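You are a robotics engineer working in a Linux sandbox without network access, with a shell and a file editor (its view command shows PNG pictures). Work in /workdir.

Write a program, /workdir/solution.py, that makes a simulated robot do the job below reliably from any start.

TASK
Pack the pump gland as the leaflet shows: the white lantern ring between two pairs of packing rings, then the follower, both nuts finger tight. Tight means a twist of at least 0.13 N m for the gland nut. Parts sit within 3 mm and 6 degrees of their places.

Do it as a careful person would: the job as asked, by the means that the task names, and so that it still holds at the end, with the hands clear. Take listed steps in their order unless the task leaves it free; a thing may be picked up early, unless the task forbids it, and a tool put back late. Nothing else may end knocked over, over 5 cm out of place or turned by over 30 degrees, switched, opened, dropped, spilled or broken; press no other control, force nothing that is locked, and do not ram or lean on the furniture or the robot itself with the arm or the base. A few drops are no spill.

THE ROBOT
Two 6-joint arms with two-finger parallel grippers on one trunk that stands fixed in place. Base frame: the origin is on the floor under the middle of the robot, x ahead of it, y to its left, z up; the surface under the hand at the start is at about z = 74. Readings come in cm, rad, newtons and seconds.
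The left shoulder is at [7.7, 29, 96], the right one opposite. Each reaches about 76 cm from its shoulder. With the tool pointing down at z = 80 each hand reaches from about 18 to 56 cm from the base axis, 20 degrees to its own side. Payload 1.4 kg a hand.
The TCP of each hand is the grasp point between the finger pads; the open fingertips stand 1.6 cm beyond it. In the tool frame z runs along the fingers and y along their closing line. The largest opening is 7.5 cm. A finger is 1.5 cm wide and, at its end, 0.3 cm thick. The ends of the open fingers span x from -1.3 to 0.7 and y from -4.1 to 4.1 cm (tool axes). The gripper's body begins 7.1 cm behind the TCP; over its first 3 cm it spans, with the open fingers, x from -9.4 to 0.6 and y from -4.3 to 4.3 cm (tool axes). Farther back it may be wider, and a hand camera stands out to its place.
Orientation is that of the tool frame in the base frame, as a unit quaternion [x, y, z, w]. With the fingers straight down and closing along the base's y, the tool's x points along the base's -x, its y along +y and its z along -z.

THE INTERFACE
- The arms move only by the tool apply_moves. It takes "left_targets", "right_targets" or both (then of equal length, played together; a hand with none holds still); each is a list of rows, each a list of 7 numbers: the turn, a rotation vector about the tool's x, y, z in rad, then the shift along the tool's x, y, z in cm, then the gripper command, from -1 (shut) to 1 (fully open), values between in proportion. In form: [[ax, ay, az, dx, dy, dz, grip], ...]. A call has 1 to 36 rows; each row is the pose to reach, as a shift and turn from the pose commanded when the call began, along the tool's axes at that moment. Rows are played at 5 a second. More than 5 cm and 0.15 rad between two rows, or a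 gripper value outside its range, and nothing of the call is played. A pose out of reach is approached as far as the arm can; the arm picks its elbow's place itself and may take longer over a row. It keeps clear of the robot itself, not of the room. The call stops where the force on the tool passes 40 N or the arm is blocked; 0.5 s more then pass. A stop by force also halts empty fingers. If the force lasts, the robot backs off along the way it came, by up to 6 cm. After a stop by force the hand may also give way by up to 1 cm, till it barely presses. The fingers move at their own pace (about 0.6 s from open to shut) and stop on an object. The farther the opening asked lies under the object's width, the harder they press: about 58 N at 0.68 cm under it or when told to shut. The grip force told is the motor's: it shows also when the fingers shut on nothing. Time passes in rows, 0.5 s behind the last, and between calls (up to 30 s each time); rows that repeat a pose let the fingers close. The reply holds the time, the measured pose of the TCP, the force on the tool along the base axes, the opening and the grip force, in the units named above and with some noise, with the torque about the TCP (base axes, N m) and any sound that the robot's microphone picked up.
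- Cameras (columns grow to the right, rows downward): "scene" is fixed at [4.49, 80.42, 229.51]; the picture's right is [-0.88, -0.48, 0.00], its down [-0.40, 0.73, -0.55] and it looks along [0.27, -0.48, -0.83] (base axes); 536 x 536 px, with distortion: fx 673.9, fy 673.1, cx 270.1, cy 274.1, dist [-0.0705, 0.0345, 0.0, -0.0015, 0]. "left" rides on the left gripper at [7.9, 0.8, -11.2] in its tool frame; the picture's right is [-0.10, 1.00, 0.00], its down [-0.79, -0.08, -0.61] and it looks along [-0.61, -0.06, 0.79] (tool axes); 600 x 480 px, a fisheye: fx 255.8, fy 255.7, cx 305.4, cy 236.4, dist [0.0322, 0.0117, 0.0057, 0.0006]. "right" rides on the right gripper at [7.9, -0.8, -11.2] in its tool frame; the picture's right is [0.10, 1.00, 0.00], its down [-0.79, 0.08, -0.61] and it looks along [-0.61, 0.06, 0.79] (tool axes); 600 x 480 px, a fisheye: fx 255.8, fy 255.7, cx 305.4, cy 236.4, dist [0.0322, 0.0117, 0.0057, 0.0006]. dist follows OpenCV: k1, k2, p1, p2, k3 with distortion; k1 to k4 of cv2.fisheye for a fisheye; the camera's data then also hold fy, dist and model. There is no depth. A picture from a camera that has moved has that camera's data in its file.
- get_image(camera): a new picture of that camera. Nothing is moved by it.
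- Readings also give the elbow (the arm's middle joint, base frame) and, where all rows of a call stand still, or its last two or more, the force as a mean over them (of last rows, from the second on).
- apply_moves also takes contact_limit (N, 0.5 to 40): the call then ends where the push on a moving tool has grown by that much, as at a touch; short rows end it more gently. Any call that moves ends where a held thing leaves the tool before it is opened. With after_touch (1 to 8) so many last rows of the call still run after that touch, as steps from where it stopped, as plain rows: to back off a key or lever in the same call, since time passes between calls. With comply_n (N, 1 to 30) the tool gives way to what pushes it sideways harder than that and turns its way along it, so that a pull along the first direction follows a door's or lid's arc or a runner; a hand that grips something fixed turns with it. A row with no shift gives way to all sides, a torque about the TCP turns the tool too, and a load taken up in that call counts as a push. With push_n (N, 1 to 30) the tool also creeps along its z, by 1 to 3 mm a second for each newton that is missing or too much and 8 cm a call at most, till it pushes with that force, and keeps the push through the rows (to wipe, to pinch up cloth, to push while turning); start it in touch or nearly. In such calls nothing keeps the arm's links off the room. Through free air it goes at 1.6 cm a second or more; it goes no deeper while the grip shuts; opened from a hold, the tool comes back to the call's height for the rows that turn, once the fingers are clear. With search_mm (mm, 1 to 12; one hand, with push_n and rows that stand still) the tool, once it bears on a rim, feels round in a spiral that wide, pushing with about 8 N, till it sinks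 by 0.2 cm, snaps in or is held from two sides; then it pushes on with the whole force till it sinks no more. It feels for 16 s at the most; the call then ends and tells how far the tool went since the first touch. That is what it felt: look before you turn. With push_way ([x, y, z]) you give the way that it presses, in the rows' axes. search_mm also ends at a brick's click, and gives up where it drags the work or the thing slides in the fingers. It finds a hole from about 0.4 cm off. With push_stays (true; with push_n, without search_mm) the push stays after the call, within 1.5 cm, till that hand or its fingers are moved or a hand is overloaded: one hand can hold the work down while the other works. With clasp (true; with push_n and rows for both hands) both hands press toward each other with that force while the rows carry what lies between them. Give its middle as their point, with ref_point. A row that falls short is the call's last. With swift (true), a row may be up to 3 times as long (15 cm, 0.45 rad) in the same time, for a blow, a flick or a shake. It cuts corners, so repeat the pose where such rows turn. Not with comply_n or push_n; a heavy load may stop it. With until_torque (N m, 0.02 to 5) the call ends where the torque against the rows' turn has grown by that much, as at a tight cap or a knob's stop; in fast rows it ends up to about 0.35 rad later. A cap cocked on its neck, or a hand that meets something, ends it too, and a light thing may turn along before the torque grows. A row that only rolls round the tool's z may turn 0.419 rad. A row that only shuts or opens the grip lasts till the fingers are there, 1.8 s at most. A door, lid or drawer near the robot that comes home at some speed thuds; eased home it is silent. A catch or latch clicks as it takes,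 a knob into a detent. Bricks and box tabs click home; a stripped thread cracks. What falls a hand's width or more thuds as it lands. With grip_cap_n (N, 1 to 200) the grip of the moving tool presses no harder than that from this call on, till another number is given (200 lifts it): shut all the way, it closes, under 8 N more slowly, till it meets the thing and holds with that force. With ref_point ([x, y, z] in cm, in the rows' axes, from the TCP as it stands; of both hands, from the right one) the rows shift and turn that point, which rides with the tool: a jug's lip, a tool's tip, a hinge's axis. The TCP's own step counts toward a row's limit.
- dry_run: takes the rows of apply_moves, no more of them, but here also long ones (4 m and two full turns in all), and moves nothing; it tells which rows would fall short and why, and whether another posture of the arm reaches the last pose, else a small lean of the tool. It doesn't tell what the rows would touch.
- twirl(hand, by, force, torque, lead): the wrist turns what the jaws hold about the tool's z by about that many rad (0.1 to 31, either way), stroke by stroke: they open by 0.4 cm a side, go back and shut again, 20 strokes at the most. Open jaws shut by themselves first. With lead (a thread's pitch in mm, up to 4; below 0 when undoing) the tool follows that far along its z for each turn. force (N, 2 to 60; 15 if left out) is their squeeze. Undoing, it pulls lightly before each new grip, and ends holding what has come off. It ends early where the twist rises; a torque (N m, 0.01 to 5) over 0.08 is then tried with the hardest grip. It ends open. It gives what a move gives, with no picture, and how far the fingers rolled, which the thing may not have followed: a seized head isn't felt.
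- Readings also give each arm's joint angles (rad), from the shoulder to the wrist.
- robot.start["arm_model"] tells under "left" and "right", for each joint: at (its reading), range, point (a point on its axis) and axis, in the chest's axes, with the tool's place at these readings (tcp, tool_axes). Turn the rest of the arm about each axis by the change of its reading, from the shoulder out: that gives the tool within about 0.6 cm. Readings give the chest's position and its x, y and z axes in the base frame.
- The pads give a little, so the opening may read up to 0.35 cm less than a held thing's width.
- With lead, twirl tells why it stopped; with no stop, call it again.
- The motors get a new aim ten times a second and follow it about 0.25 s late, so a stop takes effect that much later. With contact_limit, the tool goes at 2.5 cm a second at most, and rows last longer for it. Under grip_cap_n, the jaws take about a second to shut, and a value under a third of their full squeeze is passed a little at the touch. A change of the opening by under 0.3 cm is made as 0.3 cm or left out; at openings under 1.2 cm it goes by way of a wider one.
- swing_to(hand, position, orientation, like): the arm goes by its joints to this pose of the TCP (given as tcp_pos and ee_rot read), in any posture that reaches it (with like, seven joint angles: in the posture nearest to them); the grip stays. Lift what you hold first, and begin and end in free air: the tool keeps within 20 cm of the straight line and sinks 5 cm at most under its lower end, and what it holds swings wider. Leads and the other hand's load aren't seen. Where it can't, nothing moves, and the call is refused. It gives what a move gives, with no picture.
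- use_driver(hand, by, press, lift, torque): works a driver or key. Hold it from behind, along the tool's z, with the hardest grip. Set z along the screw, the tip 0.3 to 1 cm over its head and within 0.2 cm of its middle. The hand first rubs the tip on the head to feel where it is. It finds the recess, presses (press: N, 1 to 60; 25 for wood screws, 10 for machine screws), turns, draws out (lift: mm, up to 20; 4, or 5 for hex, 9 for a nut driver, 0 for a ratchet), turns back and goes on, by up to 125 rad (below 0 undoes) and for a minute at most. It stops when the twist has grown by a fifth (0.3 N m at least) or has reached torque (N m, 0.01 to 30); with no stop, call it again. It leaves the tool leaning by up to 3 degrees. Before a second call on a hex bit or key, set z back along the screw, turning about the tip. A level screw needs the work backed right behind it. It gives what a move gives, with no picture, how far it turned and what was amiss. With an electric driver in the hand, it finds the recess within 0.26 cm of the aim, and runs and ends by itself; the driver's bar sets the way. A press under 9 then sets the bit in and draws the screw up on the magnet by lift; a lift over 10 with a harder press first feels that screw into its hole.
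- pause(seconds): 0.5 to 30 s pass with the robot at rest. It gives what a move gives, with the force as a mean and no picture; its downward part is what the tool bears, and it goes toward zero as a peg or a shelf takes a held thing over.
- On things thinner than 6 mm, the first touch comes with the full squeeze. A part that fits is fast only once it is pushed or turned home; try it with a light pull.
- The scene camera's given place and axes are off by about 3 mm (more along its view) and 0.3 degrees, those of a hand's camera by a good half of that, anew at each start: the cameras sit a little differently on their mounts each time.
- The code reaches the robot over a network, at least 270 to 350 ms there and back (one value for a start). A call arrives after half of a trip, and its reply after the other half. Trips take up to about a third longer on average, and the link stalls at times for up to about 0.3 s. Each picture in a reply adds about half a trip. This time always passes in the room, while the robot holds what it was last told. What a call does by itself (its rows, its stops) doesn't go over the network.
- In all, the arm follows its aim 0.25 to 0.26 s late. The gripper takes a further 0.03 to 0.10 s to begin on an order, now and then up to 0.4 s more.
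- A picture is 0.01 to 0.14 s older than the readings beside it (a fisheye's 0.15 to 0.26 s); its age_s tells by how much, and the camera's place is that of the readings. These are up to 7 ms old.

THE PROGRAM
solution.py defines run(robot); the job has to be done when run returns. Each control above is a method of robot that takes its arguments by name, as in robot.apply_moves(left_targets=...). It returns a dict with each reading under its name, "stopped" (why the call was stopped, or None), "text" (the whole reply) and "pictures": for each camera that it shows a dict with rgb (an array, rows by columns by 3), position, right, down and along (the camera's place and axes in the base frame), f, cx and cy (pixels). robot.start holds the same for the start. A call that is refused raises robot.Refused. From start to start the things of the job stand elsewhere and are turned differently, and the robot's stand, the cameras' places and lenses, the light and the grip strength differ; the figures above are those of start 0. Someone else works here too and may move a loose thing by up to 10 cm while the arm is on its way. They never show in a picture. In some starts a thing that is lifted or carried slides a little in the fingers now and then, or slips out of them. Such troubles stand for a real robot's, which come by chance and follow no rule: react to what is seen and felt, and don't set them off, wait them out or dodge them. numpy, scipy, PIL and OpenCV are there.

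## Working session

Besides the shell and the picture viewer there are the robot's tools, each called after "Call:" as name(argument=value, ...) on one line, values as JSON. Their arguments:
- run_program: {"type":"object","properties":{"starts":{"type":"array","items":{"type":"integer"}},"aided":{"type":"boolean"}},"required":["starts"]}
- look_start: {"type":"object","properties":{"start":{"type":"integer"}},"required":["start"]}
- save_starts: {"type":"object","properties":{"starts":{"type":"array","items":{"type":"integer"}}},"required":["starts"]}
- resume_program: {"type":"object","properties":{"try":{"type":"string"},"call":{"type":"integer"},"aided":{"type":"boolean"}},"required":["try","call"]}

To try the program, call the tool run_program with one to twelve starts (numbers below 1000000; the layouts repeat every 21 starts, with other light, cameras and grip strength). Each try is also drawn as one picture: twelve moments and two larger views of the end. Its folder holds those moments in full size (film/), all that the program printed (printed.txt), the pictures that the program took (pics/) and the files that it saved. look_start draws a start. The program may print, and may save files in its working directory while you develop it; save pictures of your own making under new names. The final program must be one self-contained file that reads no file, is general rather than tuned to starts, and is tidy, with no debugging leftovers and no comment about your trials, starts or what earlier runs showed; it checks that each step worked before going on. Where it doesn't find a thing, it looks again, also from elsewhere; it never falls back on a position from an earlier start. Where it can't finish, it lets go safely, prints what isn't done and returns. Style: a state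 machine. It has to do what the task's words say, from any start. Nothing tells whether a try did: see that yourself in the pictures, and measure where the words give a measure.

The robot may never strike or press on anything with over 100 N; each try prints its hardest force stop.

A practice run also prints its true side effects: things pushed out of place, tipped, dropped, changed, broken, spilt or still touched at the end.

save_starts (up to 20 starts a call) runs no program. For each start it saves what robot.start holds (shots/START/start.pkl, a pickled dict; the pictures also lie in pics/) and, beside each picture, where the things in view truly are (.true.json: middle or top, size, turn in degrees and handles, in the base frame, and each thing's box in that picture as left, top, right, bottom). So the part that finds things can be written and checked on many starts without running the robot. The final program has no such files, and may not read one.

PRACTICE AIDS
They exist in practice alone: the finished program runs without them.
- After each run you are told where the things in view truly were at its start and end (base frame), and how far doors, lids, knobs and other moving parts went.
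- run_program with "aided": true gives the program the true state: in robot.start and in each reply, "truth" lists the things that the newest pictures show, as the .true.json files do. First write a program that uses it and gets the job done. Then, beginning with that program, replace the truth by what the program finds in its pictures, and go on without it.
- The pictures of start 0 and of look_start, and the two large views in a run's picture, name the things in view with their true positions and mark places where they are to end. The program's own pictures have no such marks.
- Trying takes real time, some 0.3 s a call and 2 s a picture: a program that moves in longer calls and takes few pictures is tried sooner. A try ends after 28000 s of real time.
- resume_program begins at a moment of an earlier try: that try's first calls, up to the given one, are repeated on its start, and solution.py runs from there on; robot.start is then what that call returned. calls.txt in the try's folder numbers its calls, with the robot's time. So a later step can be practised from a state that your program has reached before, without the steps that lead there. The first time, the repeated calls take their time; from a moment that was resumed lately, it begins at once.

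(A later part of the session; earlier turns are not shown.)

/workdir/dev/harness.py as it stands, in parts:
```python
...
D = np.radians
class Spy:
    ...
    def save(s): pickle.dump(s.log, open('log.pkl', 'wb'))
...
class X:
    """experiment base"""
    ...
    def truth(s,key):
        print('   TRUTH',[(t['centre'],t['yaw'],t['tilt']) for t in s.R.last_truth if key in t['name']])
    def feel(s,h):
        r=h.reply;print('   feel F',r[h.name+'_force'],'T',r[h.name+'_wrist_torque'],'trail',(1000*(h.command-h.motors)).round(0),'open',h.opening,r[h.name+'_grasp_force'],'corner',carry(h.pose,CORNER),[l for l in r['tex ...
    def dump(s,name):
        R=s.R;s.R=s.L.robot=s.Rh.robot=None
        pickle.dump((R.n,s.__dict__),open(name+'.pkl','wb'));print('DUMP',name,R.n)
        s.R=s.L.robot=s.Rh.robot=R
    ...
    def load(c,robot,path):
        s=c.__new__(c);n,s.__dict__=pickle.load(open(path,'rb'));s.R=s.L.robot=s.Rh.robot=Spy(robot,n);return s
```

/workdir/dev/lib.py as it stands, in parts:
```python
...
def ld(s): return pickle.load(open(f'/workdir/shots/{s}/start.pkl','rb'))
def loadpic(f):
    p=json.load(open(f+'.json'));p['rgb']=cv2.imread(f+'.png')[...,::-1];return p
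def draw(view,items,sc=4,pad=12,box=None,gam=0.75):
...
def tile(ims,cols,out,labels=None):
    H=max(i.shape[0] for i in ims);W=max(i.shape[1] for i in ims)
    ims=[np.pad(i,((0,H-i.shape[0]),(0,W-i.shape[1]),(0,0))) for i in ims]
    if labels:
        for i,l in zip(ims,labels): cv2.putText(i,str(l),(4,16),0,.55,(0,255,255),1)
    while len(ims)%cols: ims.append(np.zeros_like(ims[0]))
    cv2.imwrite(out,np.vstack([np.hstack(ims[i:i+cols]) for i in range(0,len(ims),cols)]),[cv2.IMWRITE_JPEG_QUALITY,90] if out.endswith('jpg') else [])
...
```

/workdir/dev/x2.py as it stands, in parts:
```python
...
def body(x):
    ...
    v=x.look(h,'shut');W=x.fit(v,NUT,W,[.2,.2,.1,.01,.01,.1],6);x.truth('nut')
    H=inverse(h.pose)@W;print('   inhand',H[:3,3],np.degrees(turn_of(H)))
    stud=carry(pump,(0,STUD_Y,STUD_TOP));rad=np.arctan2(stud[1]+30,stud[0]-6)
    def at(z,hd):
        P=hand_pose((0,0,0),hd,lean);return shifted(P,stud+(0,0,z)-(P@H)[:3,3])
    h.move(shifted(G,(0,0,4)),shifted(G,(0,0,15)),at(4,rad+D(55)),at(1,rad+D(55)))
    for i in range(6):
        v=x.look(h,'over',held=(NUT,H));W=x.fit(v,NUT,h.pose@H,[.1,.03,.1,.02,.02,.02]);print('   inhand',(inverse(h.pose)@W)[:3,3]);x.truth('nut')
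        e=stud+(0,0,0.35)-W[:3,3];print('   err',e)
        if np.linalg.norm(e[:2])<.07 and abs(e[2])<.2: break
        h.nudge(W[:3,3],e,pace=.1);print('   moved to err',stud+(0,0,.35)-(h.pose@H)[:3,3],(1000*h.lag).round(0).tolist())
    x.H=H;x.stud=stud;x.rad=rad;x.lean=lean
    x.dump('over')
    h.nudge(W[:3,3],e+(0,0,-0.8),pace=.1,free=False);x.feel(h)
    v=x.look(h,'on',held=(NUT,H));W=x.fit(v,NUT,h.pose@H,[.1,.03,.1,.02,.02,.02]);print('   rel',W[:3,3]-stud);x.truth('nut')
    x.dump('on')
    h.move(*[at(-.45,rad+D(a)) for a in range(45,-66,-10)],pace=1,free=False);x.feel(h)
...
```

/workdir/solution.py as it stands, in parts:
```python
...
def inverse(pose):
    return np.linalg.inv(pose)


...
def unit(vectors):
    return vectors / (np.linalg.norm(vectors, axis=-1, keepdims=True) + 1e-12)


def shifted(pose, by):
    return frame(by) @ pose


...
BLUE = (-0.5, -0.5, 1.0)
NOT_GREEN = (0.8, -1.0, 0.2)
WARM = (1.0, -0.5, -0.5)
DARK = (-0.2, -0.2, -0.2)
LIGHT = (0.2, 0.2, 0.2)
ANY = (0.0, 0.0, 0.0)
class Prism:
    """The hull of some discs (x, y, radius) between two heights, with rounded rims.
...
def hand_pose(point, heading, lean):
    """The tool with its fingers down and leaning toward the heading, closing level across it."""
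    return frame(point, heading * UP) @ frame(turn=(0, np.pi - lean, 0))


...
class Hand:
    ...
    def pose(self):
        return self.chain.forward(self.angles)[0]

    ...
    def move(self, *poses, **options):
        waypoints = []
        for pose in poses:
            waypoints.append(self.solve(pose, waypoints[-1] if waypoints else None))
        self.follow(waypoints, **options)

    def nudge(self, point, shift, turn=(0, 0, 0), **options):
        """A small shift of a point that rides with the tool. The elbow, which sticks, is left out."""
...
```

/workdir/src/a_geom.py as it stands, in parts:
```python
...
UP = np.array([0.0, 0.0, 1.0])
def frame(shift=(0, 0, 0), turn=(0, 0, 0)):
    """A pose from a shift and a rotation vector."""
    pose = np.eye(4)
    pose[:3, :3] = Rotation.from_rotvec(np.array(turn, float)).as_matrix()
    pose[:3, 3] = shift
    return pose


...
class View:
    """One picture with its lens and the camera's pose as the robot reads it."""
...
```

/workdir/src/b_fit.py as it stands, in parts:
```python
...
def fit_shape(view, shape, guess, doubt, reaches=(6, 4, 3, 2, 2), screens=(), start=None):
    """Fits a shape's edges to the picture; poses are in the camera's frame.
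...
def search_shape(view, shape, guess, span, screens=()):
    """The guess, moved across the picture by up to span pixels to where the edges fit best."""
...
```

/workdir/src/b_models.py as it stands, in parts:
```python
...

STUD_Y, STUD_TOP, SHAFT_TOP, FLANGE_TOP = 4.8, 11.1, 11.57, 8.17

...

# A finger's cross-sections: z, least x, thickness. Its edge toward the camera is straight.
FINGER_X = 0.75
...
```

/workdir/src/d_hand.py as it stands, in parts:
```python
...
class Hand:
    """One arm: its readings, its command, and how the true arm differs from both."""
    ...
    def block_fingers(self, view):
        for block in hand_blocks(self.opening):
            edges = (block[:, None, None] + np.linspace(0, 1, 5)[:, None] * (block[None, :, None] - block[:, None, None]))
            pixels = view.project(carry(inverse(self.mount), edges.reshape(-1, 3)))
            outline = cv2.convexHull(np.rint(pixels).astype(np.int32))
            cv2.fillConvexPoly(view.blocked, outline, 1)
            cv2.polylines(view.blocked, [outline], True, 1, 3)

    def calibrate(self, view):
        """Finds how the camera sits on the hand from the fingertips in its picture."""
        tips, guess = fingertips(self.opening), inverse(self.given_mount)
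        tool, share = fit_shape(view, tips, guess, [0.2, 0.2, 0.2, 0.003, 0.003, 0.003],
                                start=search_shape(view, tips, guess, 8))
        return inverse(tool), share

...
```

```bash
cd /workdir && python - <<'E'
s=open('src/b_models.py').read()
a=s.index('STUD_Y, STUD_TOP');b=s.index("# A finger's cross")
s=s[:a]+'''STUD_Y, STUD_TOP, SHAFT_TOP, FLANGE_TOP = 4.8, 11.24, 11.71, 8.31

PUMP = [
    Prism([(x, y, 0) for x in (-6.9, 6.9) for y in (-8.43, 8.43)], 0, 0.95, NOT_GREEN, foot=False, step=0.8),
    Prism([(0, 0, 5.78)], 0.95, 2.31, BLUE, rounding=0.1, step=0.5),
    Prism([(0, 0, 3.2)], 2.31, 7.2),
    Prism([(-5, 0, 0.8), (-3, 0, 0.8)], 2.31, 5.8),
    Prism([(0, 0, 3.51), (0, 4.77, 1.33), (0, -4.77, 1.33)], 7.2, FLANGE_TOP, BLUE, BLUE,
          [(0, 0, 2.27)], BLUE, rounding=0.08, foot=False),
    Prism([(0, 0, 1.255)], 6.3, SHAFT_TOP, ANY, rounding=0.2, foot=False, step=0.2),
    Prism([(0, STUD_Y, 0.48)], FLANGE_TOP, STUD_TOP, ANY, rounding=0.12, step=0.2),
    Prism([(0, -STUD_Y, 0.48)], FLANGE_TOP, STUD_TOP, ANY, rounding=0.12, step=0.2),
]
PACKING = [Prism([(0, 0, 2.2)], 0.03, 0.97, DARK, None, [(0, 0, 1.27)], DARK, rounding=0.23, step=0.2)]
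LANTERN = [
    Prism([(0, 0, 2.23)], 0.12, 1.32, LIGHT, rounding=0.1, step=0.2),
    Prism([(0, 0, 2.24)], 1.15, 1.32, None, LIGHT, [(0, 0, 1.25)], LIGHT, rounding=0.05, step=0.2),
]
FOLLOWER = [
    Prism([(0, 0, 2.15)], 0, 1.62, WARM, rounding=0.1, step=0.25),
    Prism([(0, 0, 2.64), (0, 4.7, 1.27), (0, -4.7, 1.27)], 1.62, 2.47, WARM, WARM,
          [(0, 0, 1.24), (0, STUD_Y, 0.48), (0, -STUD_Y, 0.48)], WARM, rounding=0.08, step=0.25),
]
NUT = [Prism([(0.905 * np.cos(a), 0.905 * np.sin(a), 0.05) for a in np.arange(6) * np.pi / 3], 0.08, 0.92,
             WARM, ANY, [(0, 0, 0.48)], WARM, step=0.1)]

'''+s[b:]
open('src/b_models.py','w').write(s)
s=open('dev/harness.py').read()
s=s.replace("        R=s.R;s.R=s.L.robot","        picklable();R=s.R;s.R=s.L.robot").replace("        s=c.__new__(c);","        picklable();s=c.__new__(c);")
s+='''
def picklable():
    import sys,types
    m=sys.modules.setdefault('devsol',types.ModuleType('devsol'))
    for k,c in list(globals().items()):
        if isinstance(c,type) and c.__module__ in ('<run_path>','devsol','__main__','solution'): c.__module__='devsol';setattr(m,k,c)
'''
open('dev/harness.py','w').write(s)
s=open('dev/x2.py').read()
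s=s.replace("        e=stud+(0,0,0.35)-W[:3,3];print('   err',e)","""        tr=max((t['centre'] for t in x.R.last_truth if 'nut' in t['name']),key=lambda c:c[2]);ray=unit(W[:3,3]-v.eye[:3,3])
        d=(np.array(tr)-(0,0,.5)-W[:3,3])@ray;print('   depth error',d)
        if i==0: W=shifted(W,d*ray);H=inverse(h.pose)@W
        W=h.pose@H
        e=stud+(0,0,0.35)-W[:3,3];print('   err',e)""")
open('dev/x2.py','w').write(s)
E
cat src/*.py dev/harness.py dev/x2.py > solution.py && python -c "import solution"
```

```text
(no output)
```

Call:
run_program(starts=[6], aided=true)

```text
start 6: the program ran to its end; ended at 82 s after 37 calls; force stops 0; side effects: none; picture: runs/008_start6/film.png
truly, at the start (base frame, cm): packing ring middle [47.7, 7.3, 74.5], turned -102.0 degrees; packing ring middle [41.2, 14.7, 74.5], turned -90.0 degrees; lantern ring middle [64.9, 16.8, 74.7], turned -111.0 degrees; packing ring middle [54.3, 11.1, 74.5], turned -88.0 degrees; packing ring middle [55.9, 23.1, 74.5], turned -75.0 degrees; gland follower middle [65.8, -26.2, 75.3], turned -80.0 degrees; gland nut middle [46.0, -33.7, 74.5], turned -71.0 degrees; gland nut middle [50.9, -34.4, 74.5], turned -101.0 degrees
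truly, at the end (base frame, cm): packing ring middle [47.7, 7.3, 74.5], turned -102.0 degrees; packing ring middle [41.2, 14.7, 74.5], turned -90.0 degrees; lantern ring middle [64.9, 16.8, 74.7], turned -111.0 degrees; packing ring middle [54.3, 11.1, 74.5], turned -88.0 degrees; packing ring middle [55.9, 23.1, 74.5], turned -75.0 degrees; gland follower middle [65.8, -26.2, 75.3], turned -80.0 degrees; gland nut middle [54.0, -5.2, 85.5], turned 23.0 degrees; gland nut middle [50.9, -34.4, 74.5], turned -101.0 degrees; leaflet middle [81.7, -1.6, 87.3], turned -91.0 degrees
1]
   TRUTH [([54.0, -5.2, 85.6], -98.0, 0), ([50.9, -34.4, 74.5], -101.0, 0)]
DUMP turned 23
   feel F [2.3, 1.8, 0.4] T [-0.01, 0.0, -0.01] trail [  9.  35. -14.   8.  12.  21.] open 3.5 0.1 corner [53.75 -4.91 85.46] []
025_open t 45.1 pump 0.83 n311 jump [-0.02 -0.02 -0.09] off [  9.  17. -22.  17.  28. -10.] slack [-3.  0.  0.  0. -2. -2.] open 3.5
   TRUTH [([54.0, -5.2, 85.6], -98.0, 0), ([50.9, -34.4, 74.5], -101.0, 0)]
   feel F [-11.5, -2.9, -1.2] T [-0.1, -0.02, -0.11] trail [ -7.  30. -25.  16. -19. -11.] open 3.5 0.1 corner [53.8  -5.81 85.35] []
027_back t 52.0 pump 0.76 n269 jump [-0.07 -0.09  0.16] off [  8.  14. -22.  24.  26. -16.] slack [2. 0. 0. 0. 2. 2.] open 3.5
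   fit 0.76 [53.98 -5.36 85.19] tilt [0.56 0.41] yaw 26.6
   rel [-0.02 -0.16 -0.05]
   TRUTH [([54.0, -5.2, 85.6], -96.0, 0), ([50.9, -34.4, 74.5], -101.0, 0)]
   feel F [-9.2, -1.3, -1.0] T [-0.07, -0.13, -0.03] trail [ -6.  23.  -9.   8. -19.  -6.] open 1.61 22.9 corner [53.92 -5.89 85.6 ] []
   feel F [-9.7, -7.6, -0.4] T [0.02, 0.06, 0.08] trail [  4.  36. -21.  10.  15.  20.] open 1.61 22.8 corner [53.4  -4.96 85.58] []
   feel F [2.2, 1.8, 0.0] T [-0.02, 0.04, 0.06] trail [  6.  39. -22.   9.  16.  17.] open 3.5 0.0 corner [53.41 -4.95 85.69] []
031_open t 63.1 pump 0.85 n310 jump [ 0.11  0.17 -0.11] off [ 10.  17. -23.  17.  27. -12.] slack [-3.  0.  0.  0. -2. -2.] open 3.5
   TRUTH [([54.0, -5.2, 85.5], 143.0, 0), ([50.9, -34.4, 74.5], -101.0, 0)]
   feel F [-10.7, -2.7, -1.2] T [-0.04, -0.02, -0.08] trail [ -9.  37. -37.  25. -20. -15.] open 3.5 0.1 corner [53.7  -5.72 85.4 ] []
033_back t 70.0 pump 0.79 n269 jump [-0.09 -0.14  0.13] off [  8.  13. -23.  25.  27. -18.] slack [2. 0. 0. 0. 2. 2.] open 3.5
   fit 0.78 [53.99 -5.32 85.12] tilt [0.69 0.4 ] yaw 25.8
   rel [-0.01 -0.12 -0.12]
   TRUTH [([54.0, -5.2, 85.5], 145.0, 0), ([50.9, -34.4, 74.5], -101.0, 0)]
   feel F [-8.1, -1.5, 0.1] T [-0.09, -0.09, -0.08] trail [ -5.  21.  -6.   6. -18.  -4.] open 1.61 23.1 corner [53.91 -5.95 85.56] []
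   feel F [-9.1, -8.5, 0.6] T [0.04, -0.02, 0.07] trail [  6.  36. -20.   8.  22.  18.] open 1.61 23.0 corner [53.37 -4.95 85.56] []
   feel F [2.5, 1.0, 1.0] T [-0.02, 0.0, 0.02] trail [  7.  35. -15.   3.  22.  14.] open 3.5 0.1 corner [53.38 -4.95 85.64] []
037_open t 80.9 pump 0.84 n309 jump [ 0.08  0.21 -0.18] off [ 11.  18. -23.  17.  27. -13.] slack [-4.  0.  0.  0. -2. -0.] open 3.5
   TRUTH [([54.0, -5.2, 85.5], 23.0, 0), ([50.9, -34.4, 74.5], -101.0, 0)]
DUMP end 37
```

```bash
cd /workdir; cut -c1-230 $(ls -d runs/*|tail -1)/printed.txt | head -60
```

```text
mount 0.9357142857142857 [0.03 0.18 0.37]
mount 0.9142857142857143 [ 0.03  0.06 -0.02]
003_first t 5.8 pump 0.85 n312 jump [-0.17 -0.09  0.04] off [  8.   2.  -5.  13.  19. -15.] slack [ 3.  0.  0.  0. -2.  2.] open 7.49
005_hover t 10.1 pump 0.74 n320 jump [-0.03  0.07  0.1 ] off [  7.  -3.  -4.  17.  13. -10.] slack [ 4.  0.  0.  0. -0. -0.] open 4.1
   fit 0.98 [ 45.78 -33.71  74.14] tilt [-0.14  0.02] yaw -69.6
   feel F [1.6, 0.6, 2.8] T [-0.05, 0.08, -0.07] trail [ -0.  23.  18. -26. -15. -10.] open 4.1 0.1 corner [ 45.51 -33.67  75.39] []
007_down t 13.0 pump 0.60 n314 jump [ 0.01  0.   -0.13] off [ 8.  3. -7. 16. 17. -8.] slack [4. 0. 0. 0. 2. 2.] open 4.1
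   fit 0.93 [ 45.64 -33.65  74.1 ] tilt [-0.26 -0.03] yaw -70.1
   feel F [-1.0, 0.5, 3.7] T [0.0, 0.08, 0.03] trail [ -1.  23.  -1. -13.  -3.  -2.] open 4.1 0.0 corner [ 45.51 -33.65  74.31] []
009_down t 15.7 pump 0.53 n314 jump [0. 0. 0.] off [ 8.  3. -7. 16. 17. -8.] slack [ 1.  0.  0.  0. -1.  1.] open 4.1
   fit 0.83 [ 45.72 -33.62  74.06] tilt [-0.18  0.09] yaw -67.9
   feel F [-1.9, 0.5, 4.2] T [-0.01, 0.09, 0.01] trail [ -1.  22.   0. -15.  -3.  -2.] open 1.61 23.8 corner [ 45.5  -33.65  74.29] []
011_shut t 18.9 pump 0.51 n314 jump [0. 0. 0.] off [ 8.  3. -7. 16. 17. -8.] slack [ 2.  0.  0.  0. -0.  0.] open 1.61
   fit 0.85 [ 45.62 -33.66  74.09] tilt [-0.32  0.14] yaw -69.1
   TRUTH [([46.0, -33.7, 74.5], -70.0, 0), ([50.9, -34.4, 74.5], -101.0, 0)]
   inhand [0.78 0.02 1.85] [  74.24 -128.95  -22.58]
013_over t 25.1 pump 0.81 n238 jump [ 0.14 -0.12 -0.22] off [  7.  11. -15.  20.  21. -18.] slack [-4.  0.  0.  0.  2.  2.] open 1.61
   fit 0.86 [54.15 -5.01 87.45] tilt [-1.43 -0.38] yaw 23.3
   inhand [ 0.76 -0.    1.83]
   TRUTH [([54.2, -4.7, 87.8], 22.0, 2), ([50.9, -34.4, 74.5], -101.0, 0)]
   depth error 0.34680219358972236
   err [-0.18 -0.5  -1.7 ]
   moved to err [-0.01 -0.09 -0.33] [[-8.0, -27.0, -17.0, -20.0, -17.0, -11.0], [7.0, 27.0, 17.0, 17.0, 15.0, 14.0]]
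015_over t 28.2 pump 0.80 n260 jump [ 0.06 -0.02  0.09] off [  7.  12. -20.  24.  24. -22.] slack [ 2.  0.  0.  0. -2.  2.] open 1.61
   fit 0.73 [54.11 -5.15 86.09] tilt [-0.56  0.91] yaw 23.6
   inhand [0.58 0.02 2.11]
   TRUTH [([54.1, -5.1, 86.5], 22.0, 1), ([50.9, -34.4, 74.5], -101.0, 0)]
   depth error 0.0862001183405985
   err [-0.11 -0.05 -0.46]
   moved to err [0.16 0.06 0.15] [[-8.0, -27.0, -17.0, -20.0, -17.0, -11.0], [7.0, 27.0, 17.0, 17.0, 15.0, 14.0]]
017_over t 30.8 pump 0.80 n263 jump [ 0.04  0.01 -0.03] off [  8.  15. -25.  26.  26. -20.] slack [ 1.  0.  0.  0. -2.  1.] open 1.61
   fit 0.66 [53.88 -5.25 85.48] tilt [0.2  1.55] yaw 23.6
   inhand [0.57 0.02 2.1 ]
   TRUTH [([53.9, -5.2, 85.9], 22.0, 1), ([50.9, -34.4, 74.5], -101.0, 0)]
   depth error 0.08291454676145929
   err [0.12 0.05 0.15]
   moved to err [-0.06 -0.02  0.05] [[-8.0, -27.0, -17.0, -18.0, -17.0, -11.0], [7.0, 27.0, 17.0, 17.0, 15.0, 14.0]]
019_over t 33.1 pump 0.82 n262 jump [-0.07 -0.02 -0.15] off [  8.  17. -25.  28.  28. -19.] slack [-1.  0.  0.  0. -1.  1.] open 1.61
   fit 0.71 [53.99 -5.2  85.49] tilt [-0.05  1.53] yaw 23.6
   inhand [0.58 0.03 2.1 ]
   TRUTH [([54.0, -5.2, 85.9], 22.0, 1), ([50.9, -34.4, 74.5], -101.0, 0)]
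   depth error 0.043703772564464394
   err [-0.01 -0.    0.14]
DUMP over 19
   feel F [-10.2, -4.3, 0.8] T [0.1, -0.05, 0.04] trail [  2.  34.  -7. -16.  17.  -0.] open 1.61 23.3 corner [53.9  -5.65 85.3 ] []
021_on t 35.6 pump 0.80 n258 jump [ 0.04 -0.    0.19] off [  8.  15. -28.  30.  28. -19.] slack [-1.  0.  0.  0. -2.  1.] open 1.61
   fit 0.77 [53.98 -5.23 85.18] tilt [0.23 1.1 ] yaw 23.6
   rel [-0.02 -0.03 -0.06]
   TRUTH [([54.0, -5.2, 85.6], 22.0, 0), ([50.9, -34.4, 74.5], -101.0, 0)]
DUMP on 21
   feel F [-5.9, -6.1, 0.5] T [0.01, 0.08, 0.09] trail [  8.  33. -12.   6.  10.  22.] open 1.61 24.2 corner [53.62 -5.17 85.54] []
023_turned t 42.6 pump 0.87 n316 jump [ 0.13  0.21 -0.15] off [  9.  18. -27.  20.  27. -12.] slack [-4.  0.  0.  0. -2. -2.] open 1.61
   fit 0.69 [54.06 -5.2  85.03] tilt [-0.9  -0.03] yaw -97.5
   rel [ 0.06  0.   -0.21]
   TRUTH [([54.0, -5.2, 85.6], -98.0, 0), ([50.9, -34.4, 74.5], -101.0, 0)]
DUMP turned 23
   feel F [2.3, 1.8, 0.4] T [-0.01, 0.0, -0.01] trail [  9.  35. -14.   8.  12.  21.] open 3.5 0.1 corner [53.75 -4.91 85.46] []
025_open t 45.1 pump 0.83 n311 jump [-0.02 -0.02 -0.09] off [  9.  17. -22.  17.  28. -10.] slack [-3.  0.  0.  0. -2. -2.] open 3.5
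   TRUTH [([54.0, -5.2, 85.6], -98.0, 0), ([50.9, -34.4, 74.5], -101.0, 0)]
   feel F [-11.5, -2.9, -1.2] T [-0.1, -0.02, -0.11] trail [ -7.  30. -25.  16. -19. -11.] open 3.5 0.1 corner [53.8  -5.81 85.35] []
```

```bash
cd /workdir && cat > dev/x3.py <<'E'

def run(robot):
    x=X.load(robot,'/workdir/runs/008_start6/over.pkl')
    try: body(x)
    finally: x.R.save()
def body(x):
    h=x.Rh;H=x.H;stud=x.stud
    def look(tag):
        v=x.look(h,tag,held=(NUT,H));print('   est',(h.pose@H)[:3,3]-stud);x.truth('nut')
    for off in ((0,.45),(0,-.35),(.3,0),(0,.22)):
        print('=== offset',off)
        for i in range(3):
            W=h.pose@H;e=stud+(*off,.35)-W[:3,3]
            if np.linalg.norm(e[:2])<.05 and abs(e[2])<.2: break
            h.nudge(W[:3,3],e,pace=.1);look('over')
        W=h.pose@H
        h.nudge(W[:3,3],(0,0,stud[2]-.55-W[2,3]),pace=.1,free=False);x.feel(h);look('on')
        W=h.pose@H
        h.nudge(W[:3,3],(0,0,.9),pace=.1,free=False);x.feel(h);look('up')
        if (h.pose@H)[2,3]<stud[2]+.1: break
E
cat src/*.py dev/harness.py dev/x3.py > solution.py && python -c "import solution"
```

```text
(no output)
```

Call:
resume_program(try="008_start6", call=19, aided=true)

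```text
start 6: the program ran to its end; ended at 59 s after 20 calls; force stops 0; side effects: gl nut1 is still touched; picture: runs/009_start6/film.png
truly, at the start (base frame, cm): packing ring middle [47.7, 7.3, 74.5], turned -102.0 degrees; packing ring middle [41.2, 14.7, 74.5], turned -90.0 degrees; lantern ring middle [64.9, 16.8, 74.7], turned -111.0 degrees; packing ring middle [54.3, 11.1, 74.5], turned -88.0 degrees; packing ring middle [55.9, 23.1, 74.5], turned -75.0 degrees; gland follower middle [65.8, -26.2, 75.3], turned -80.0 degrees; gland nut middle [46.0, -33.7, 74.5], turned -71.0 degrees; gland nut middle [50.9, -34.4, 74.5], turned -101.0 degrees
truly, at the end (base frame, cm): packing ring middle [47.7, 7.3, 74.5], turned -102.0 degrees; packing ring middle [41.2, 14.7, 74.5], turned -90.0 degrees; lantern ring middle [64.9, 16.8, 74.7], turned -111.0 degrees; packing ring middle [54.3, 11.1, 74.5], turned -88.0 degrees; packing ring middle [55.9, 23.1, 74.5], turned -75.0 degrees; gland follower middle [65.8, -26.2, 75.3], turned -80.0 degrees; gland nut middle [54.0, -5.2, 85.6], turned 23.0 degrees; gland nut middle [50.9, -34.4, 74.5], turned -101.0 degrees; leaflet middle [81.7, -1.6, 87.3], turned -91.0 degrees
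  0.48  0.3 ]
   TRUTH [([54.0, -4.7, 86.0], 22.0, 1), ([50.9, -34.4, 74.5], -101.0, 0)]
025_over t 40.1 pump 0.80 n244 jump [ 0.   -0.    0.04] off [  7.  17. -27.  30.  26. -19.] slack [ 3.  0.  0.  0. -0. -2.] open 1.61
   est [-0.04  0.47  0.32]
   TRUTH [([54.0, -4.7, 86.0], 22.0, 1), ([50.9, -34.4, 74.5], -101.0, 0)]
   feel F [-11.1, -4.9, 2.1] T [0.03, 0.01, 0.03] trail [  9.  34.   5. -18.  18.   1.] open 1.61 23.7 corner [54.   -5.13 85.53] []
027_on t 42.8 pump 0.79 n243 jump [ 0.03 -0.01  0.1 ] off [  7.  16. -29.  31.  27. -19.] slack [-4.  0.  0.  0. -1. -2.] open 1.61
   est [0.08 0.55 0.06]
   TRUTH [([54.1, -4.6, 85.8], 22.0, 1), ([50.9, -34.4, 74.5], -101.0, 0)]
   feel F [4.6, 2.5, -1.5] T [-0.03, -0.11, 0.0] trail [ -9. -40.  -0.  17. -20.   0.] open 1.61 23.8 corner [53.92 -5.14 85.89] []
029_up t 45.5 pump 0.80 n245 jump [-0.04  0.01 -0.22] off [  7.  19. -26.  29.  26. -19.] slack [ 3.  0.  0.  0.  1. -2.] open 1.61
   est [-0.06  0.51  0.1 ]
   TRUTH [([54.0, -4.7, 85.8], 22.0, 1), ([50.9, -34.4, 74.5], -101.0, 0)]
=== offset (0, -0.35)
031_over t 48.2 pump 0.79 n260 jump [0.02 0.07 0.01] off [  9.  20. -28.  29.  28. -18.] slack [ 2.  0.  0.  0. -2.  1.] open 1.61
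   est [0.01 0.05 0.04]
   TRUTH [([54.0, -5.2, 85.7], 23.0, 3), ([50.9, -34.4, 74.5], -101.0, 0)]
033_over t 50.7 pump 0.79 n262 jump [-0.    0.01  0.  ] off [  9.  19. -28.  28.  28. -18.] slack [ 2.  0.  0.  0. -2.  2.] open 1.61
   est [0.02 0.04 0.08]
   TRUTH [([54.0, -5.2, 85.8], 23.0, 3), ([50.9, -34.4, 74.5], -101.0, 0)]
035_over t 53.2 pump 0.81 n262 jump [-0.01  0.02  0.01] off [ 10.  19. -28.  28.  28. -18.] slack [ 2.  0.  0.  0. -2.  1.] open 1.61
   est [0.01 0.05 0.11]
   TRUTH [([54.0, -5.2, 85.8], 23.0, 3), ([50.9, -34.4, 74.5], -101.0, 0)]
   feel F [-10.4, -3.0, 1.1] T [0.11, -0.04, 0.0] trail [  0.  35.  -6. -14.  21.   1.] open 1.61 23.8 corner [53.93 -5.6  85.29] []
037_on t 55.7 pump 0.80 n256 jump [ 0.   -0.02  0.2 ] off [  9.  15. -27.  30.  25. -19.] slack [-0.  0.  0.  0.  0.  1.] open 1.61
   est [-0.    0.03 -0.07]
   TRUTH [([54.0, -5.2, 85.6], 23.0, 0), ([50.9, -34.4, 74.5], -101.0, 0)]
   feel F [2.7, 2.2, -2.5] T [0.0, -0.09, -0.01] trail [-11. -36. -10.  28. -16.  -1.] open 1.61 23.5 corner [53.9  -5.6  85.72] []
039_up t 58.4 pump 0.80 n256 jump [ 0.03 -0.02 -0.21] off [  8.  19. -27.  27.  26. -20.] slack [2. 0. 0. 0. 2. 2.] open 1.61
   est [-0.03  0.01 -0.05]
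   TRUTH [([54.0, -5.2, 85.6], 23.0, 0), ([50.9, -34.4, 74.5], -101.0, 0)]
```

```bash
cd /workdir; ls runs; cut -c1-200 $(ls -d runs/*|tail -1)/printed.txt | sed 's/, (\[50.9.*//' | head -100
```

```text
002_start1
003_start6
004_start6
005_start6
006_start6
007_start6
008_start6
009_start6
=== offset (0, 0.45)
021_over t 35.5 pump 0.81 n254 jump [-0.02  0.02  0.07] off [  8.  16. -26.  29.  25. -19.] slack [-4.  0.  0.  0.  2. -1.] open 1.61
   est [-0.08  0.29  0.26]
   TRUTH [([53.9, -4.9, 86.0], 22.0, 1)
023_over t 37.8 pump 0.80 n244 jump [ 0.01 -0.03 -0.02] off [  7.  18. -27.  30.  26. -20.] slack [-4.  0.  0.  0.  1. -2.] open 1.61
   est [-0.06  0.48  0.3 ]
   TRUTH [([54.0, -4.7, 86.0], 22.0, 1)
025_over t 40.1 pump 0.80 n244 jump [ 0.   -0.    0.04] off [  7.  17. -27.  30.  26. -19.] slack [ 3.  0.  0.  0. -0. -2.] open 1.61
   est [-0.04  0.47  0.32]
   TRUTH [([54.0, -4.7, 86.0], 22.0, 1)
   feel F [-11.1, -4.9, 2.1] T [0.03, 0.01, 0.03] trail [  9.  34.   5. -18.  18.   1.] open 1.61 23.7 corner [54.   -5.13 85.53] []
027_on t 42.8 pump 0.79 n243 jump [ 0.03 -0.01  0.1 ] off [  7.  16. -29.  31.  27. -19.] slack [-4.  0.  0.  0. -1. -2.] open 1.61
   est [0.08 0.55 0.06]
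   TRUTH [([54.1, -4.6, 85.8], 22.0, 1)
   feel F [4.6, 2.5, -1.5] T [-0.03, -0.11, 0.0] trail [ -9. -40.  -0.  17. -20.   0.] open 1.61 23.8 corner [53.92 -5.14 85.89] []
029_up t 45.5 pump 0.80 n245 jump [-0.04  0.01 -0.22] off [  7.  19. -26.  29.  26. -19.] slack [ 3.  0.  0.  0.  1. -2.] open 1.61
   est [-0.06  0.51  0.1 ]
   TRUTH [([54.0, -4.7, 85.8], 22.0, 1)
=== offset (0, -0.35)
031_over t 48.2 pump 0.79 n260 jump [0.02 0.07 0.01] off [  9.  20. -28.  29.  28. -18.] slack [ 2.  0.  0.  0. -2.  1.] open 1.61
   est [0.01 0.05 0.04]
   TRUTH [([54.0, -5.2, 85.7], 23.0, 3)
033_over t 50.7 pump 0.79 n262 jump [-0.    0.01  0.  ] off [  9.  19. -28.  28.  28. -18.] slack [ 2.  0.  0.  0. -2.  2.] open 1.61
   est [0.02 0.04 0.08]
   TRUTH [([54.0, -5.2, 85.8], 23.0, 3)
035_over t 53.2 pump 0.81 n262 jump [-0.01  0.02  0.01] off [ 10.  19. -28.  28.  28. -18.] slack [ 2.  0.  0.  0. -2.  1.] open 1.61
   est [0.01 0.05 0.11]
   TRUTH [([54.0, -5.2, 85.8], 23.0, 3)
   feel F [-10.4, -3.0, 1.1] T [0.11, -0.04, 0.0] trail [  0.  35.  -6. -14.  21.   1.] open 1.61 23.8 corner [53.93 -5.6  85.29] []
037_on t 55.7 pump 0.80 n256 jump [ 0.   -0.02  0.2 ] off [  9.  15. -27.  30.  25. -19.] slack [-0.  0.  0.  0.  0.  1.] open 1.61
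   est [-0.    0.03 -0.07]
   TRUTH [([54.0, -5.2, 85.6], 23.0, 0)
   feel F [2.7, 2.2, -2.5] T [0.0, -0.09, -0.01] trail [-11. -36. -10.  28. -16.  -1.] open 1.61 23.5 corner [53.9  -5.6  85.72] []
039_up t 58.4 pump 0.80 n256 jump [ 0.03 -0.02 -0.21] off [  8.  19. -27.  27.  26. -20.] slack [2. 0. 0. 0. 2. 2.] open 1.61
   est [-0.03  0.01 -0.05]
   TRUTH [([54.0, -5.2, 85.6], 23.0, 0)
```

```bash
cd /workdir && cat > tmp/n.py <<'E'
exec(open('dev/lib.py').read())
from scipy.optimize import least_squares
import re
st=ld(6)
class R: start=st
h=Hand(R,'right');h.mount=h.calibrate(View(st['pictures']['right']))[0]
W=frame((54,-10,74))
def nut(r,b,t,hh,ro=0.05,crease=ANY): return [Prism([(r*np.cos(a),r*np.sin(a),ro) for a in np.arange(6)*np.pi/3],b,t,WARM,crease,[(0,0,hh)],WARM,step=.1)]
obs=[]
files=sorted(glob.glob('runs/008_start6/pics/*_right.png'))[1:]
log=[e for e in pickle.load(open('runs/008_start6/log.pkl','rb'))]
looks=[];op=7.5
for n,name,kw,rep in log:
    op=rep.get('right_gripper_width',op)
    if name=='get_image': looks.append((n,op,rep['truth']))
for f,(n,op,tr) in zip(files,looks):
    if n<5: continue
    t=[t for t in tr if 'nut' in t['name'] and abs(t['centre'][0]-50.9)>.2][0]
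    pic=loadpic(f[:-4]);v=View(pic);h.opening=op;h.block_fingers(v)
    eye=v.pose@inverse(h.given_mount)@h.mount;g=inverse(eye)@W
    N=frame(np.array(t['centre'])-(0,0,.5),np.radians(t['yaw'])*UP)
    if n>=21: N[2,3]=85.12-(0.05 if n>21 else 0)-(.05 if n>27 else 0)-(.05 if n>33 else 0)
    P,sh=fit_shape(v,PUMP,g,[1,1,1,.03,.03,.03],(12,8,6,4,3,2,2),[(NUT,inverse(eye)@N)],start=search_shape(v,PUMP,g,14))
    C=P@inverse(W)@N;v=View(pic)
    obs.append((n,v,C,sh,op,P))
def ev(shape,show=False):
    out=[];ims=[]
    for n,v,C,sh,op,P in obs:
        sc=[(PUMP[5:6],P)]
        F,q=fit_shape(v,shape,C,[1,1,1,.02,.02,.1],(3,2,2,2,2),sc,start=search_shape(v,shape,C,6,sc));ray=unit(C[:3,3])
        d=F[:3,3]-C[:3,3];out.append((n,sh,op,q,d@ray,*(d-ray*(d@ray))[:2]));ims.append(draw(v,[(shape,F,sc)],sc=8,pad=6))
    if show: tile(ims,6,'tmp/m.png',[o[0] for o in obs])
    return np.array(out)
print(ev(NUT))
for p in ((.93,.08,.92,.48),(.93,.05,.95,.48),(.93,.03,.97,.5),(.93,.05,.95,.45)):
    o=ev(nut(*p));print(p,o[:,3].mean().round(3),o[:,4],o[3:,5:].mean(0))
ev(nut(.93,.05,.95,.48),True)
E
python tmp/n.py
```

```text
[[ 5.    0.72  4.1   0.98 -0.55 -0.05 -0.15]
 [ 7.    0.63  4.1   0.93 -0.14  0.12 -0.02]
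 [ 9.    0.52  4.1   0.87  0.01  0.19 -0.09]
 [11.    0.53  1.61  0.78  0.11  0.14 -0.01]
 [13.    0.83  1.61  0.82  0.22  0.03  0.03]
 [15.    0.81  1.61  0.75  0.3  -0.02  0.08]
 [17.    0.8   1.61  0.79  0.44 -0.    0.08]
 [19.    0.81  1.61  0.78  0.38 -0.03  0.11]
 [21.    0.8   1.61  0.82  0.24  0.    0.07]
 [23.    0.87  1.61  0.69 -0.03  0.01 -0.03]
 [25.    0.87  3.5   0.72 -0.21  0.01 -0.03]
 [27.    0.8   3.5   0.76 -0.14  0.    0.04]
 [31.    0.88  3.5   0.81 -0.13  0.03 -0.02]
 [33.    0.79  3.5   0.76 -0.    0.    0.05]
 [37.    0.88  3.5   0.79 -0.2   0.02 -0.03]]
(0.93, 0.08, 0.92, 0.48) 0.795 [-0.25  0.15  0.59  0.35  0.65  0.67  0.71  0.67  0.64  0.22 -0.03  0.36  0.08  0.42 -0.06] [0.01 0.05]
(0.93, 0.05, 0.95, 0.48) 0.873 [-0.03  0.34  0.61  0.62  0.31  0.38  0.47  0.41  0.5   0.53  0.33  0.2   0.41  0.26  0.38] [0.02 0.02]
(0.93, 0.03, 0.97, 0.5) 0.882 [0.08 0.52 0.73 0.81 0.44 0.45 0.48 0.54 0.59 0.77 0.48 0.28 0.45 0.32 0.54] [0.02 0.01]
(0.93, 0.05, 0.95, 0.45) 0.885 [-0.06  0.38  0.58  0.61  0.21  0.35  0.44  0.41  0.48  0.47  0.24  0.18  0.34  0.23  0.29] [0.02 0.02]
```

View /workdir/tmp/m.png

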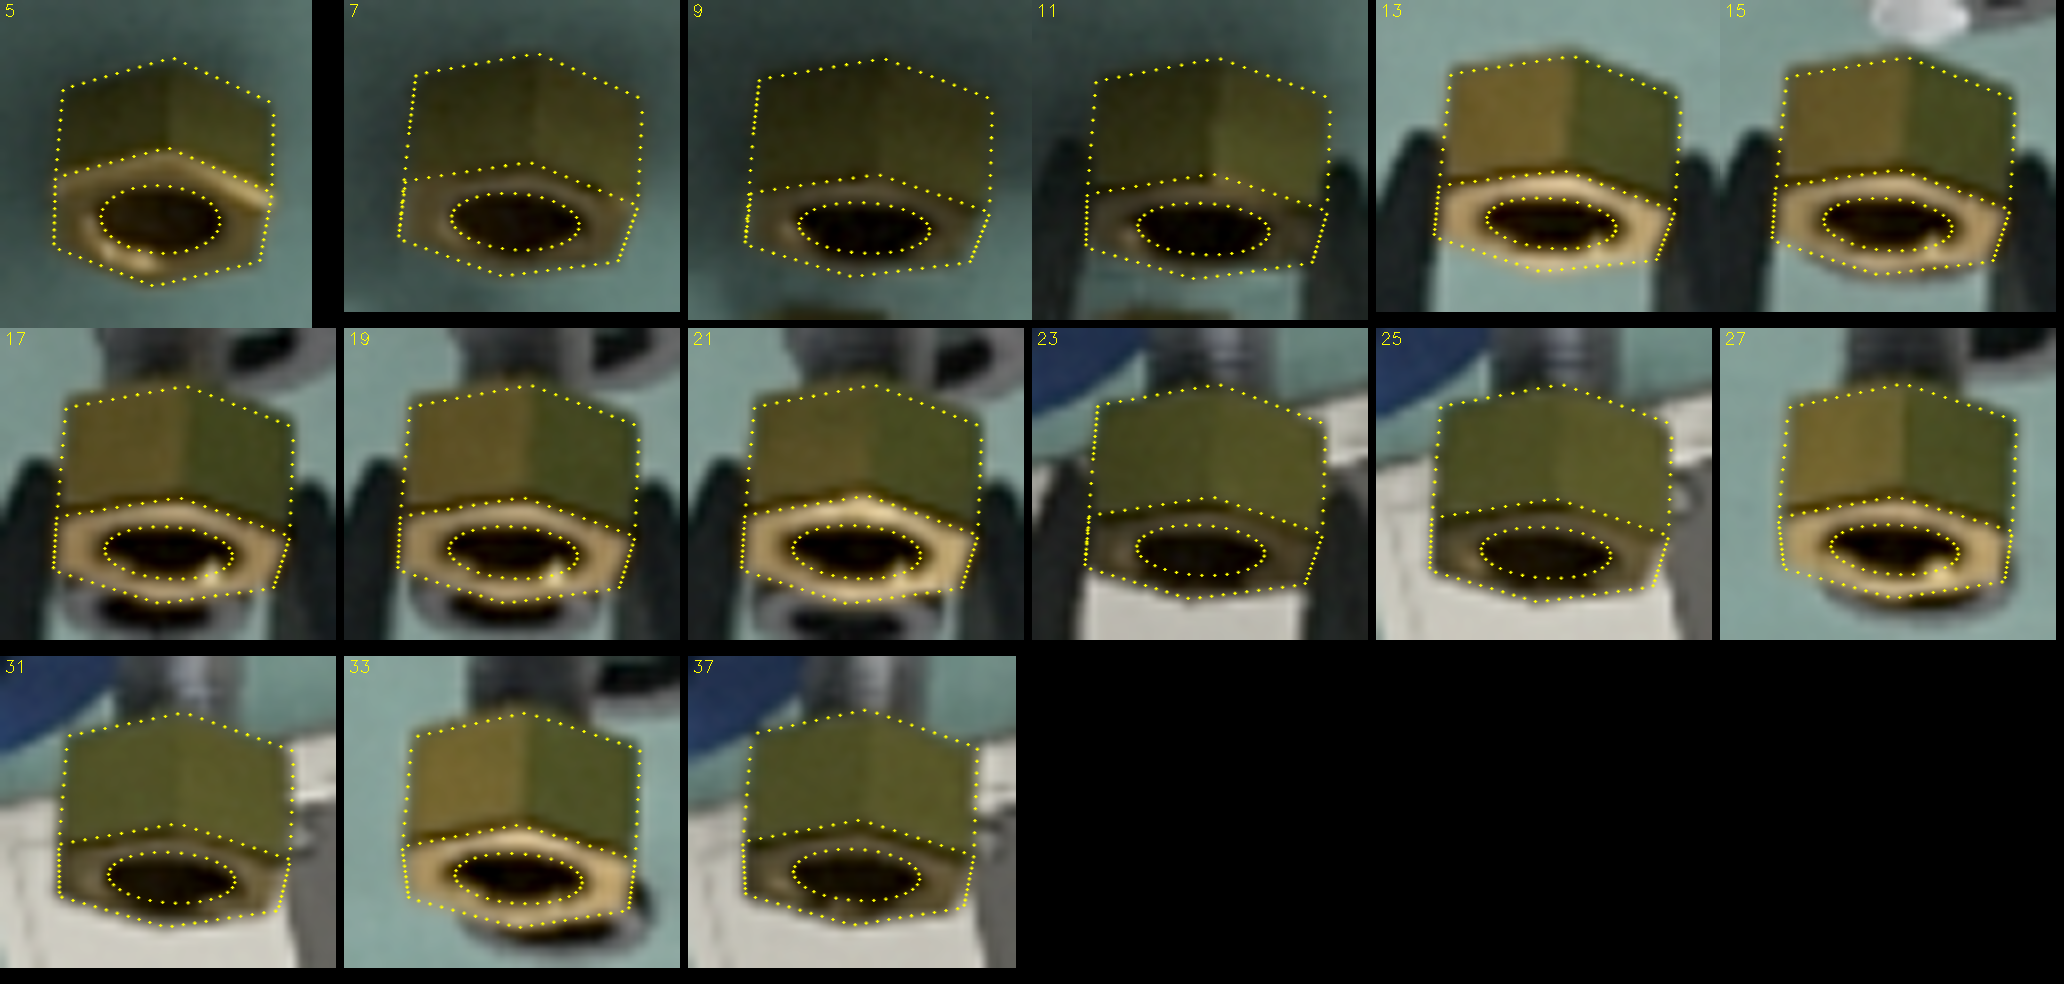

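```bash
cd /workdir && python - <<'E'
s=open('tmp/n.py').read()
s=s[:s.index('def ev(')]+'''
def nut2(r,b,t,hh,crease=ANY,hole=ANY,ro=.05,rd=0): return [Prism([(r*np.cos(a),r*np.sin(a),ro) for a in np.arange(6)*np.pi/3],b,t,ANY,crease,[(0,0,hh)],hole,rounding=rd,step=.1)]
def ev(shape,show=False):
    out=[];ims=[]
    for n,v,C,sh,op,P in obs:
        sc=[(PUMP[5:6],P)];N0=nut(.91,.05,.95,.46)
        F,q=fit_shape(v,N0,C,[1,1,1,.02,.02,.1],(3,2,2),sc,start=search_shape(v,N0,C,6,sc));ray=unit(C[:3,3])
        F,q=fit_shape(v,shape,C,[1,1,1,.02,.02,.1],(2,2,2,2),sc,start=F)
        d=F[:3,3]-C[:3,3];out.append((n,sh,op,q,d@ray,*(d-ray*(d@ray))[:2]));ims.append(draw(v,[(shape,F,sc)],sc=8,pad=6))
    if show: tile(ims,6,'tmp/m.png',[o[0] for o in obs])
    return np.array(out)
for p in ((.924,.08,.92,.48),(.924,.05,.95,.48),(.924,.0,.95,.48),(.924,.05,.95,.48,ANY,None),(.924,.05,.95,.48,None,None),(.924,.0,1,.48,None,None),(.924,.08,.92,.48,ANY,None)):
    o=ev(nut2(*p));print(p,o[:,3].mean().round(3),o[:,4],o[4:,4].mean().round(2),o[4:,4].std().round(2),o[4:,5:].mean(0))
ev(nut2(.924,.05,.95,.48,None,None),True)
'''
open('tmp/n2.py','w').write(s)
E
python tmp/n2.py
```

```text
(0.924, 0.08, 0.92, 0.48) 0.788 [-0.53 -0.12  0.4   0.32  0.67  0.77  0.84  0.84  0.71 -0.   -0.07 -0.31 -0.24 -0.12 -0.06] 0.27 0.46 [-0.    0.05]
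(0.924, 0.05, 0.95, 0.48) 0.837 [-0.27  0.11  0.39  0.52 -0.01  0.09  0.27  0.26  0.22  0.26  0.28 -0.14 -0.01 -0.09  0.14] 0.12 0.15 [0. 0.]
(0.924, 0.0, 0.95, 0.48) 0.879 [-0.1   0.33  0.61  0.78  0.19  0.24  0.38  0.39  0.34  0.48  0.49  0.04  0.33  0.07  0.32] 0.3 0.14 [-0.    0.02]
(0.924, 0.05, 0.95, 0.48, (0.0, 0.0, 0.0), None) 0.838 [-0.26  0.08  0.42  0.62  0.21  0.38  0.57  0.47  0.34  0.3   0.34 -0.14  0.01 -0.05  0.18] 0.24 0.21 [-0.    0.01]
(0.924, 0.05, 0.95, 0.48, None, None) 0.917 [-0.31  0.17  0.62  0.68  0.8   0.27  0.21  0.29  0.14  0.21  0.29 -0.08 -0.03 -0.02  0.14] 0.2 0.23 [ 0.   -0.01]
(0.924, 0.0, 1, 0.48, None, None) 0.933 [0.21 0.66 0.95 1.06 0.6  0.58 0.64 0.66 0.59 0.7  0.75 0.27 0.55 0.31 0.58] 0.57 0.14 [-0.01  0.  ]
(0.924, 0.08, 0.92, 0.48, (0.0, 0.0, 0.0), None) 0.808 [-0.5  -0.08  0.32  0.38  0.79  0.85  0.89  0.89  0.8  -0.02  0.05 -0.18 -0.21  0.18 -0.03] 0.36 0.45 [-0.    0.05]
```

```bash
cd /workdir && sed -i 's/0.905 \* np.cos(a), 0.905 \* np.sin(a), 0.05) for a in np.arange(6) \* np.pi \/ 3\], 0.08, 0.92,/0.908 * np.cos(a), 0.908 * np.sin(a), 0.05) for a in np.arange(6) * np.pi \/ 3], 0.06, 0.94,/; s/WARM, ANY, \[(0, 0, 0.48)\], WARM, step=0.1/WARM, ANY, [(0, 0, 0.44)], WARM, step=0.1/' src/b_models.py && cat > dev/x4.py <<'E'

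def run(robot):
    R=Spy(robot);out=[]
    L,Rh=Hand(R,'left'),Hand(R,'right')
    def shot(h,c=None):
        rep=R.get_image(camera=c or h.name);out.append((c or h.name,rep['pictures'][c or h.name],rep['truth']))
    L.move(hand_pose((27,40,101),D(20),D(5)))
    Rh.move(hand_pose((42,-24,97),D(10),D(20)));shot(Rh)
    Rh.move(hand_pose((46,-8,97),D(25),D(25)));shot(Rh)
    Rh.move(hand_pose((27,-40,101),D(-20),D(5)));shot(Rh,'scene')
    L.move(hand_pose((42,12,97),D(-15),D(20)));shot(L)
    pickle.dump((robot.start,out),open('survey.pkl','wb'));R.save()
E
cat src/*.py dev/harness.py dev/x4.py > solution.py && python -c "import solution"
```

```text
(no output)
```

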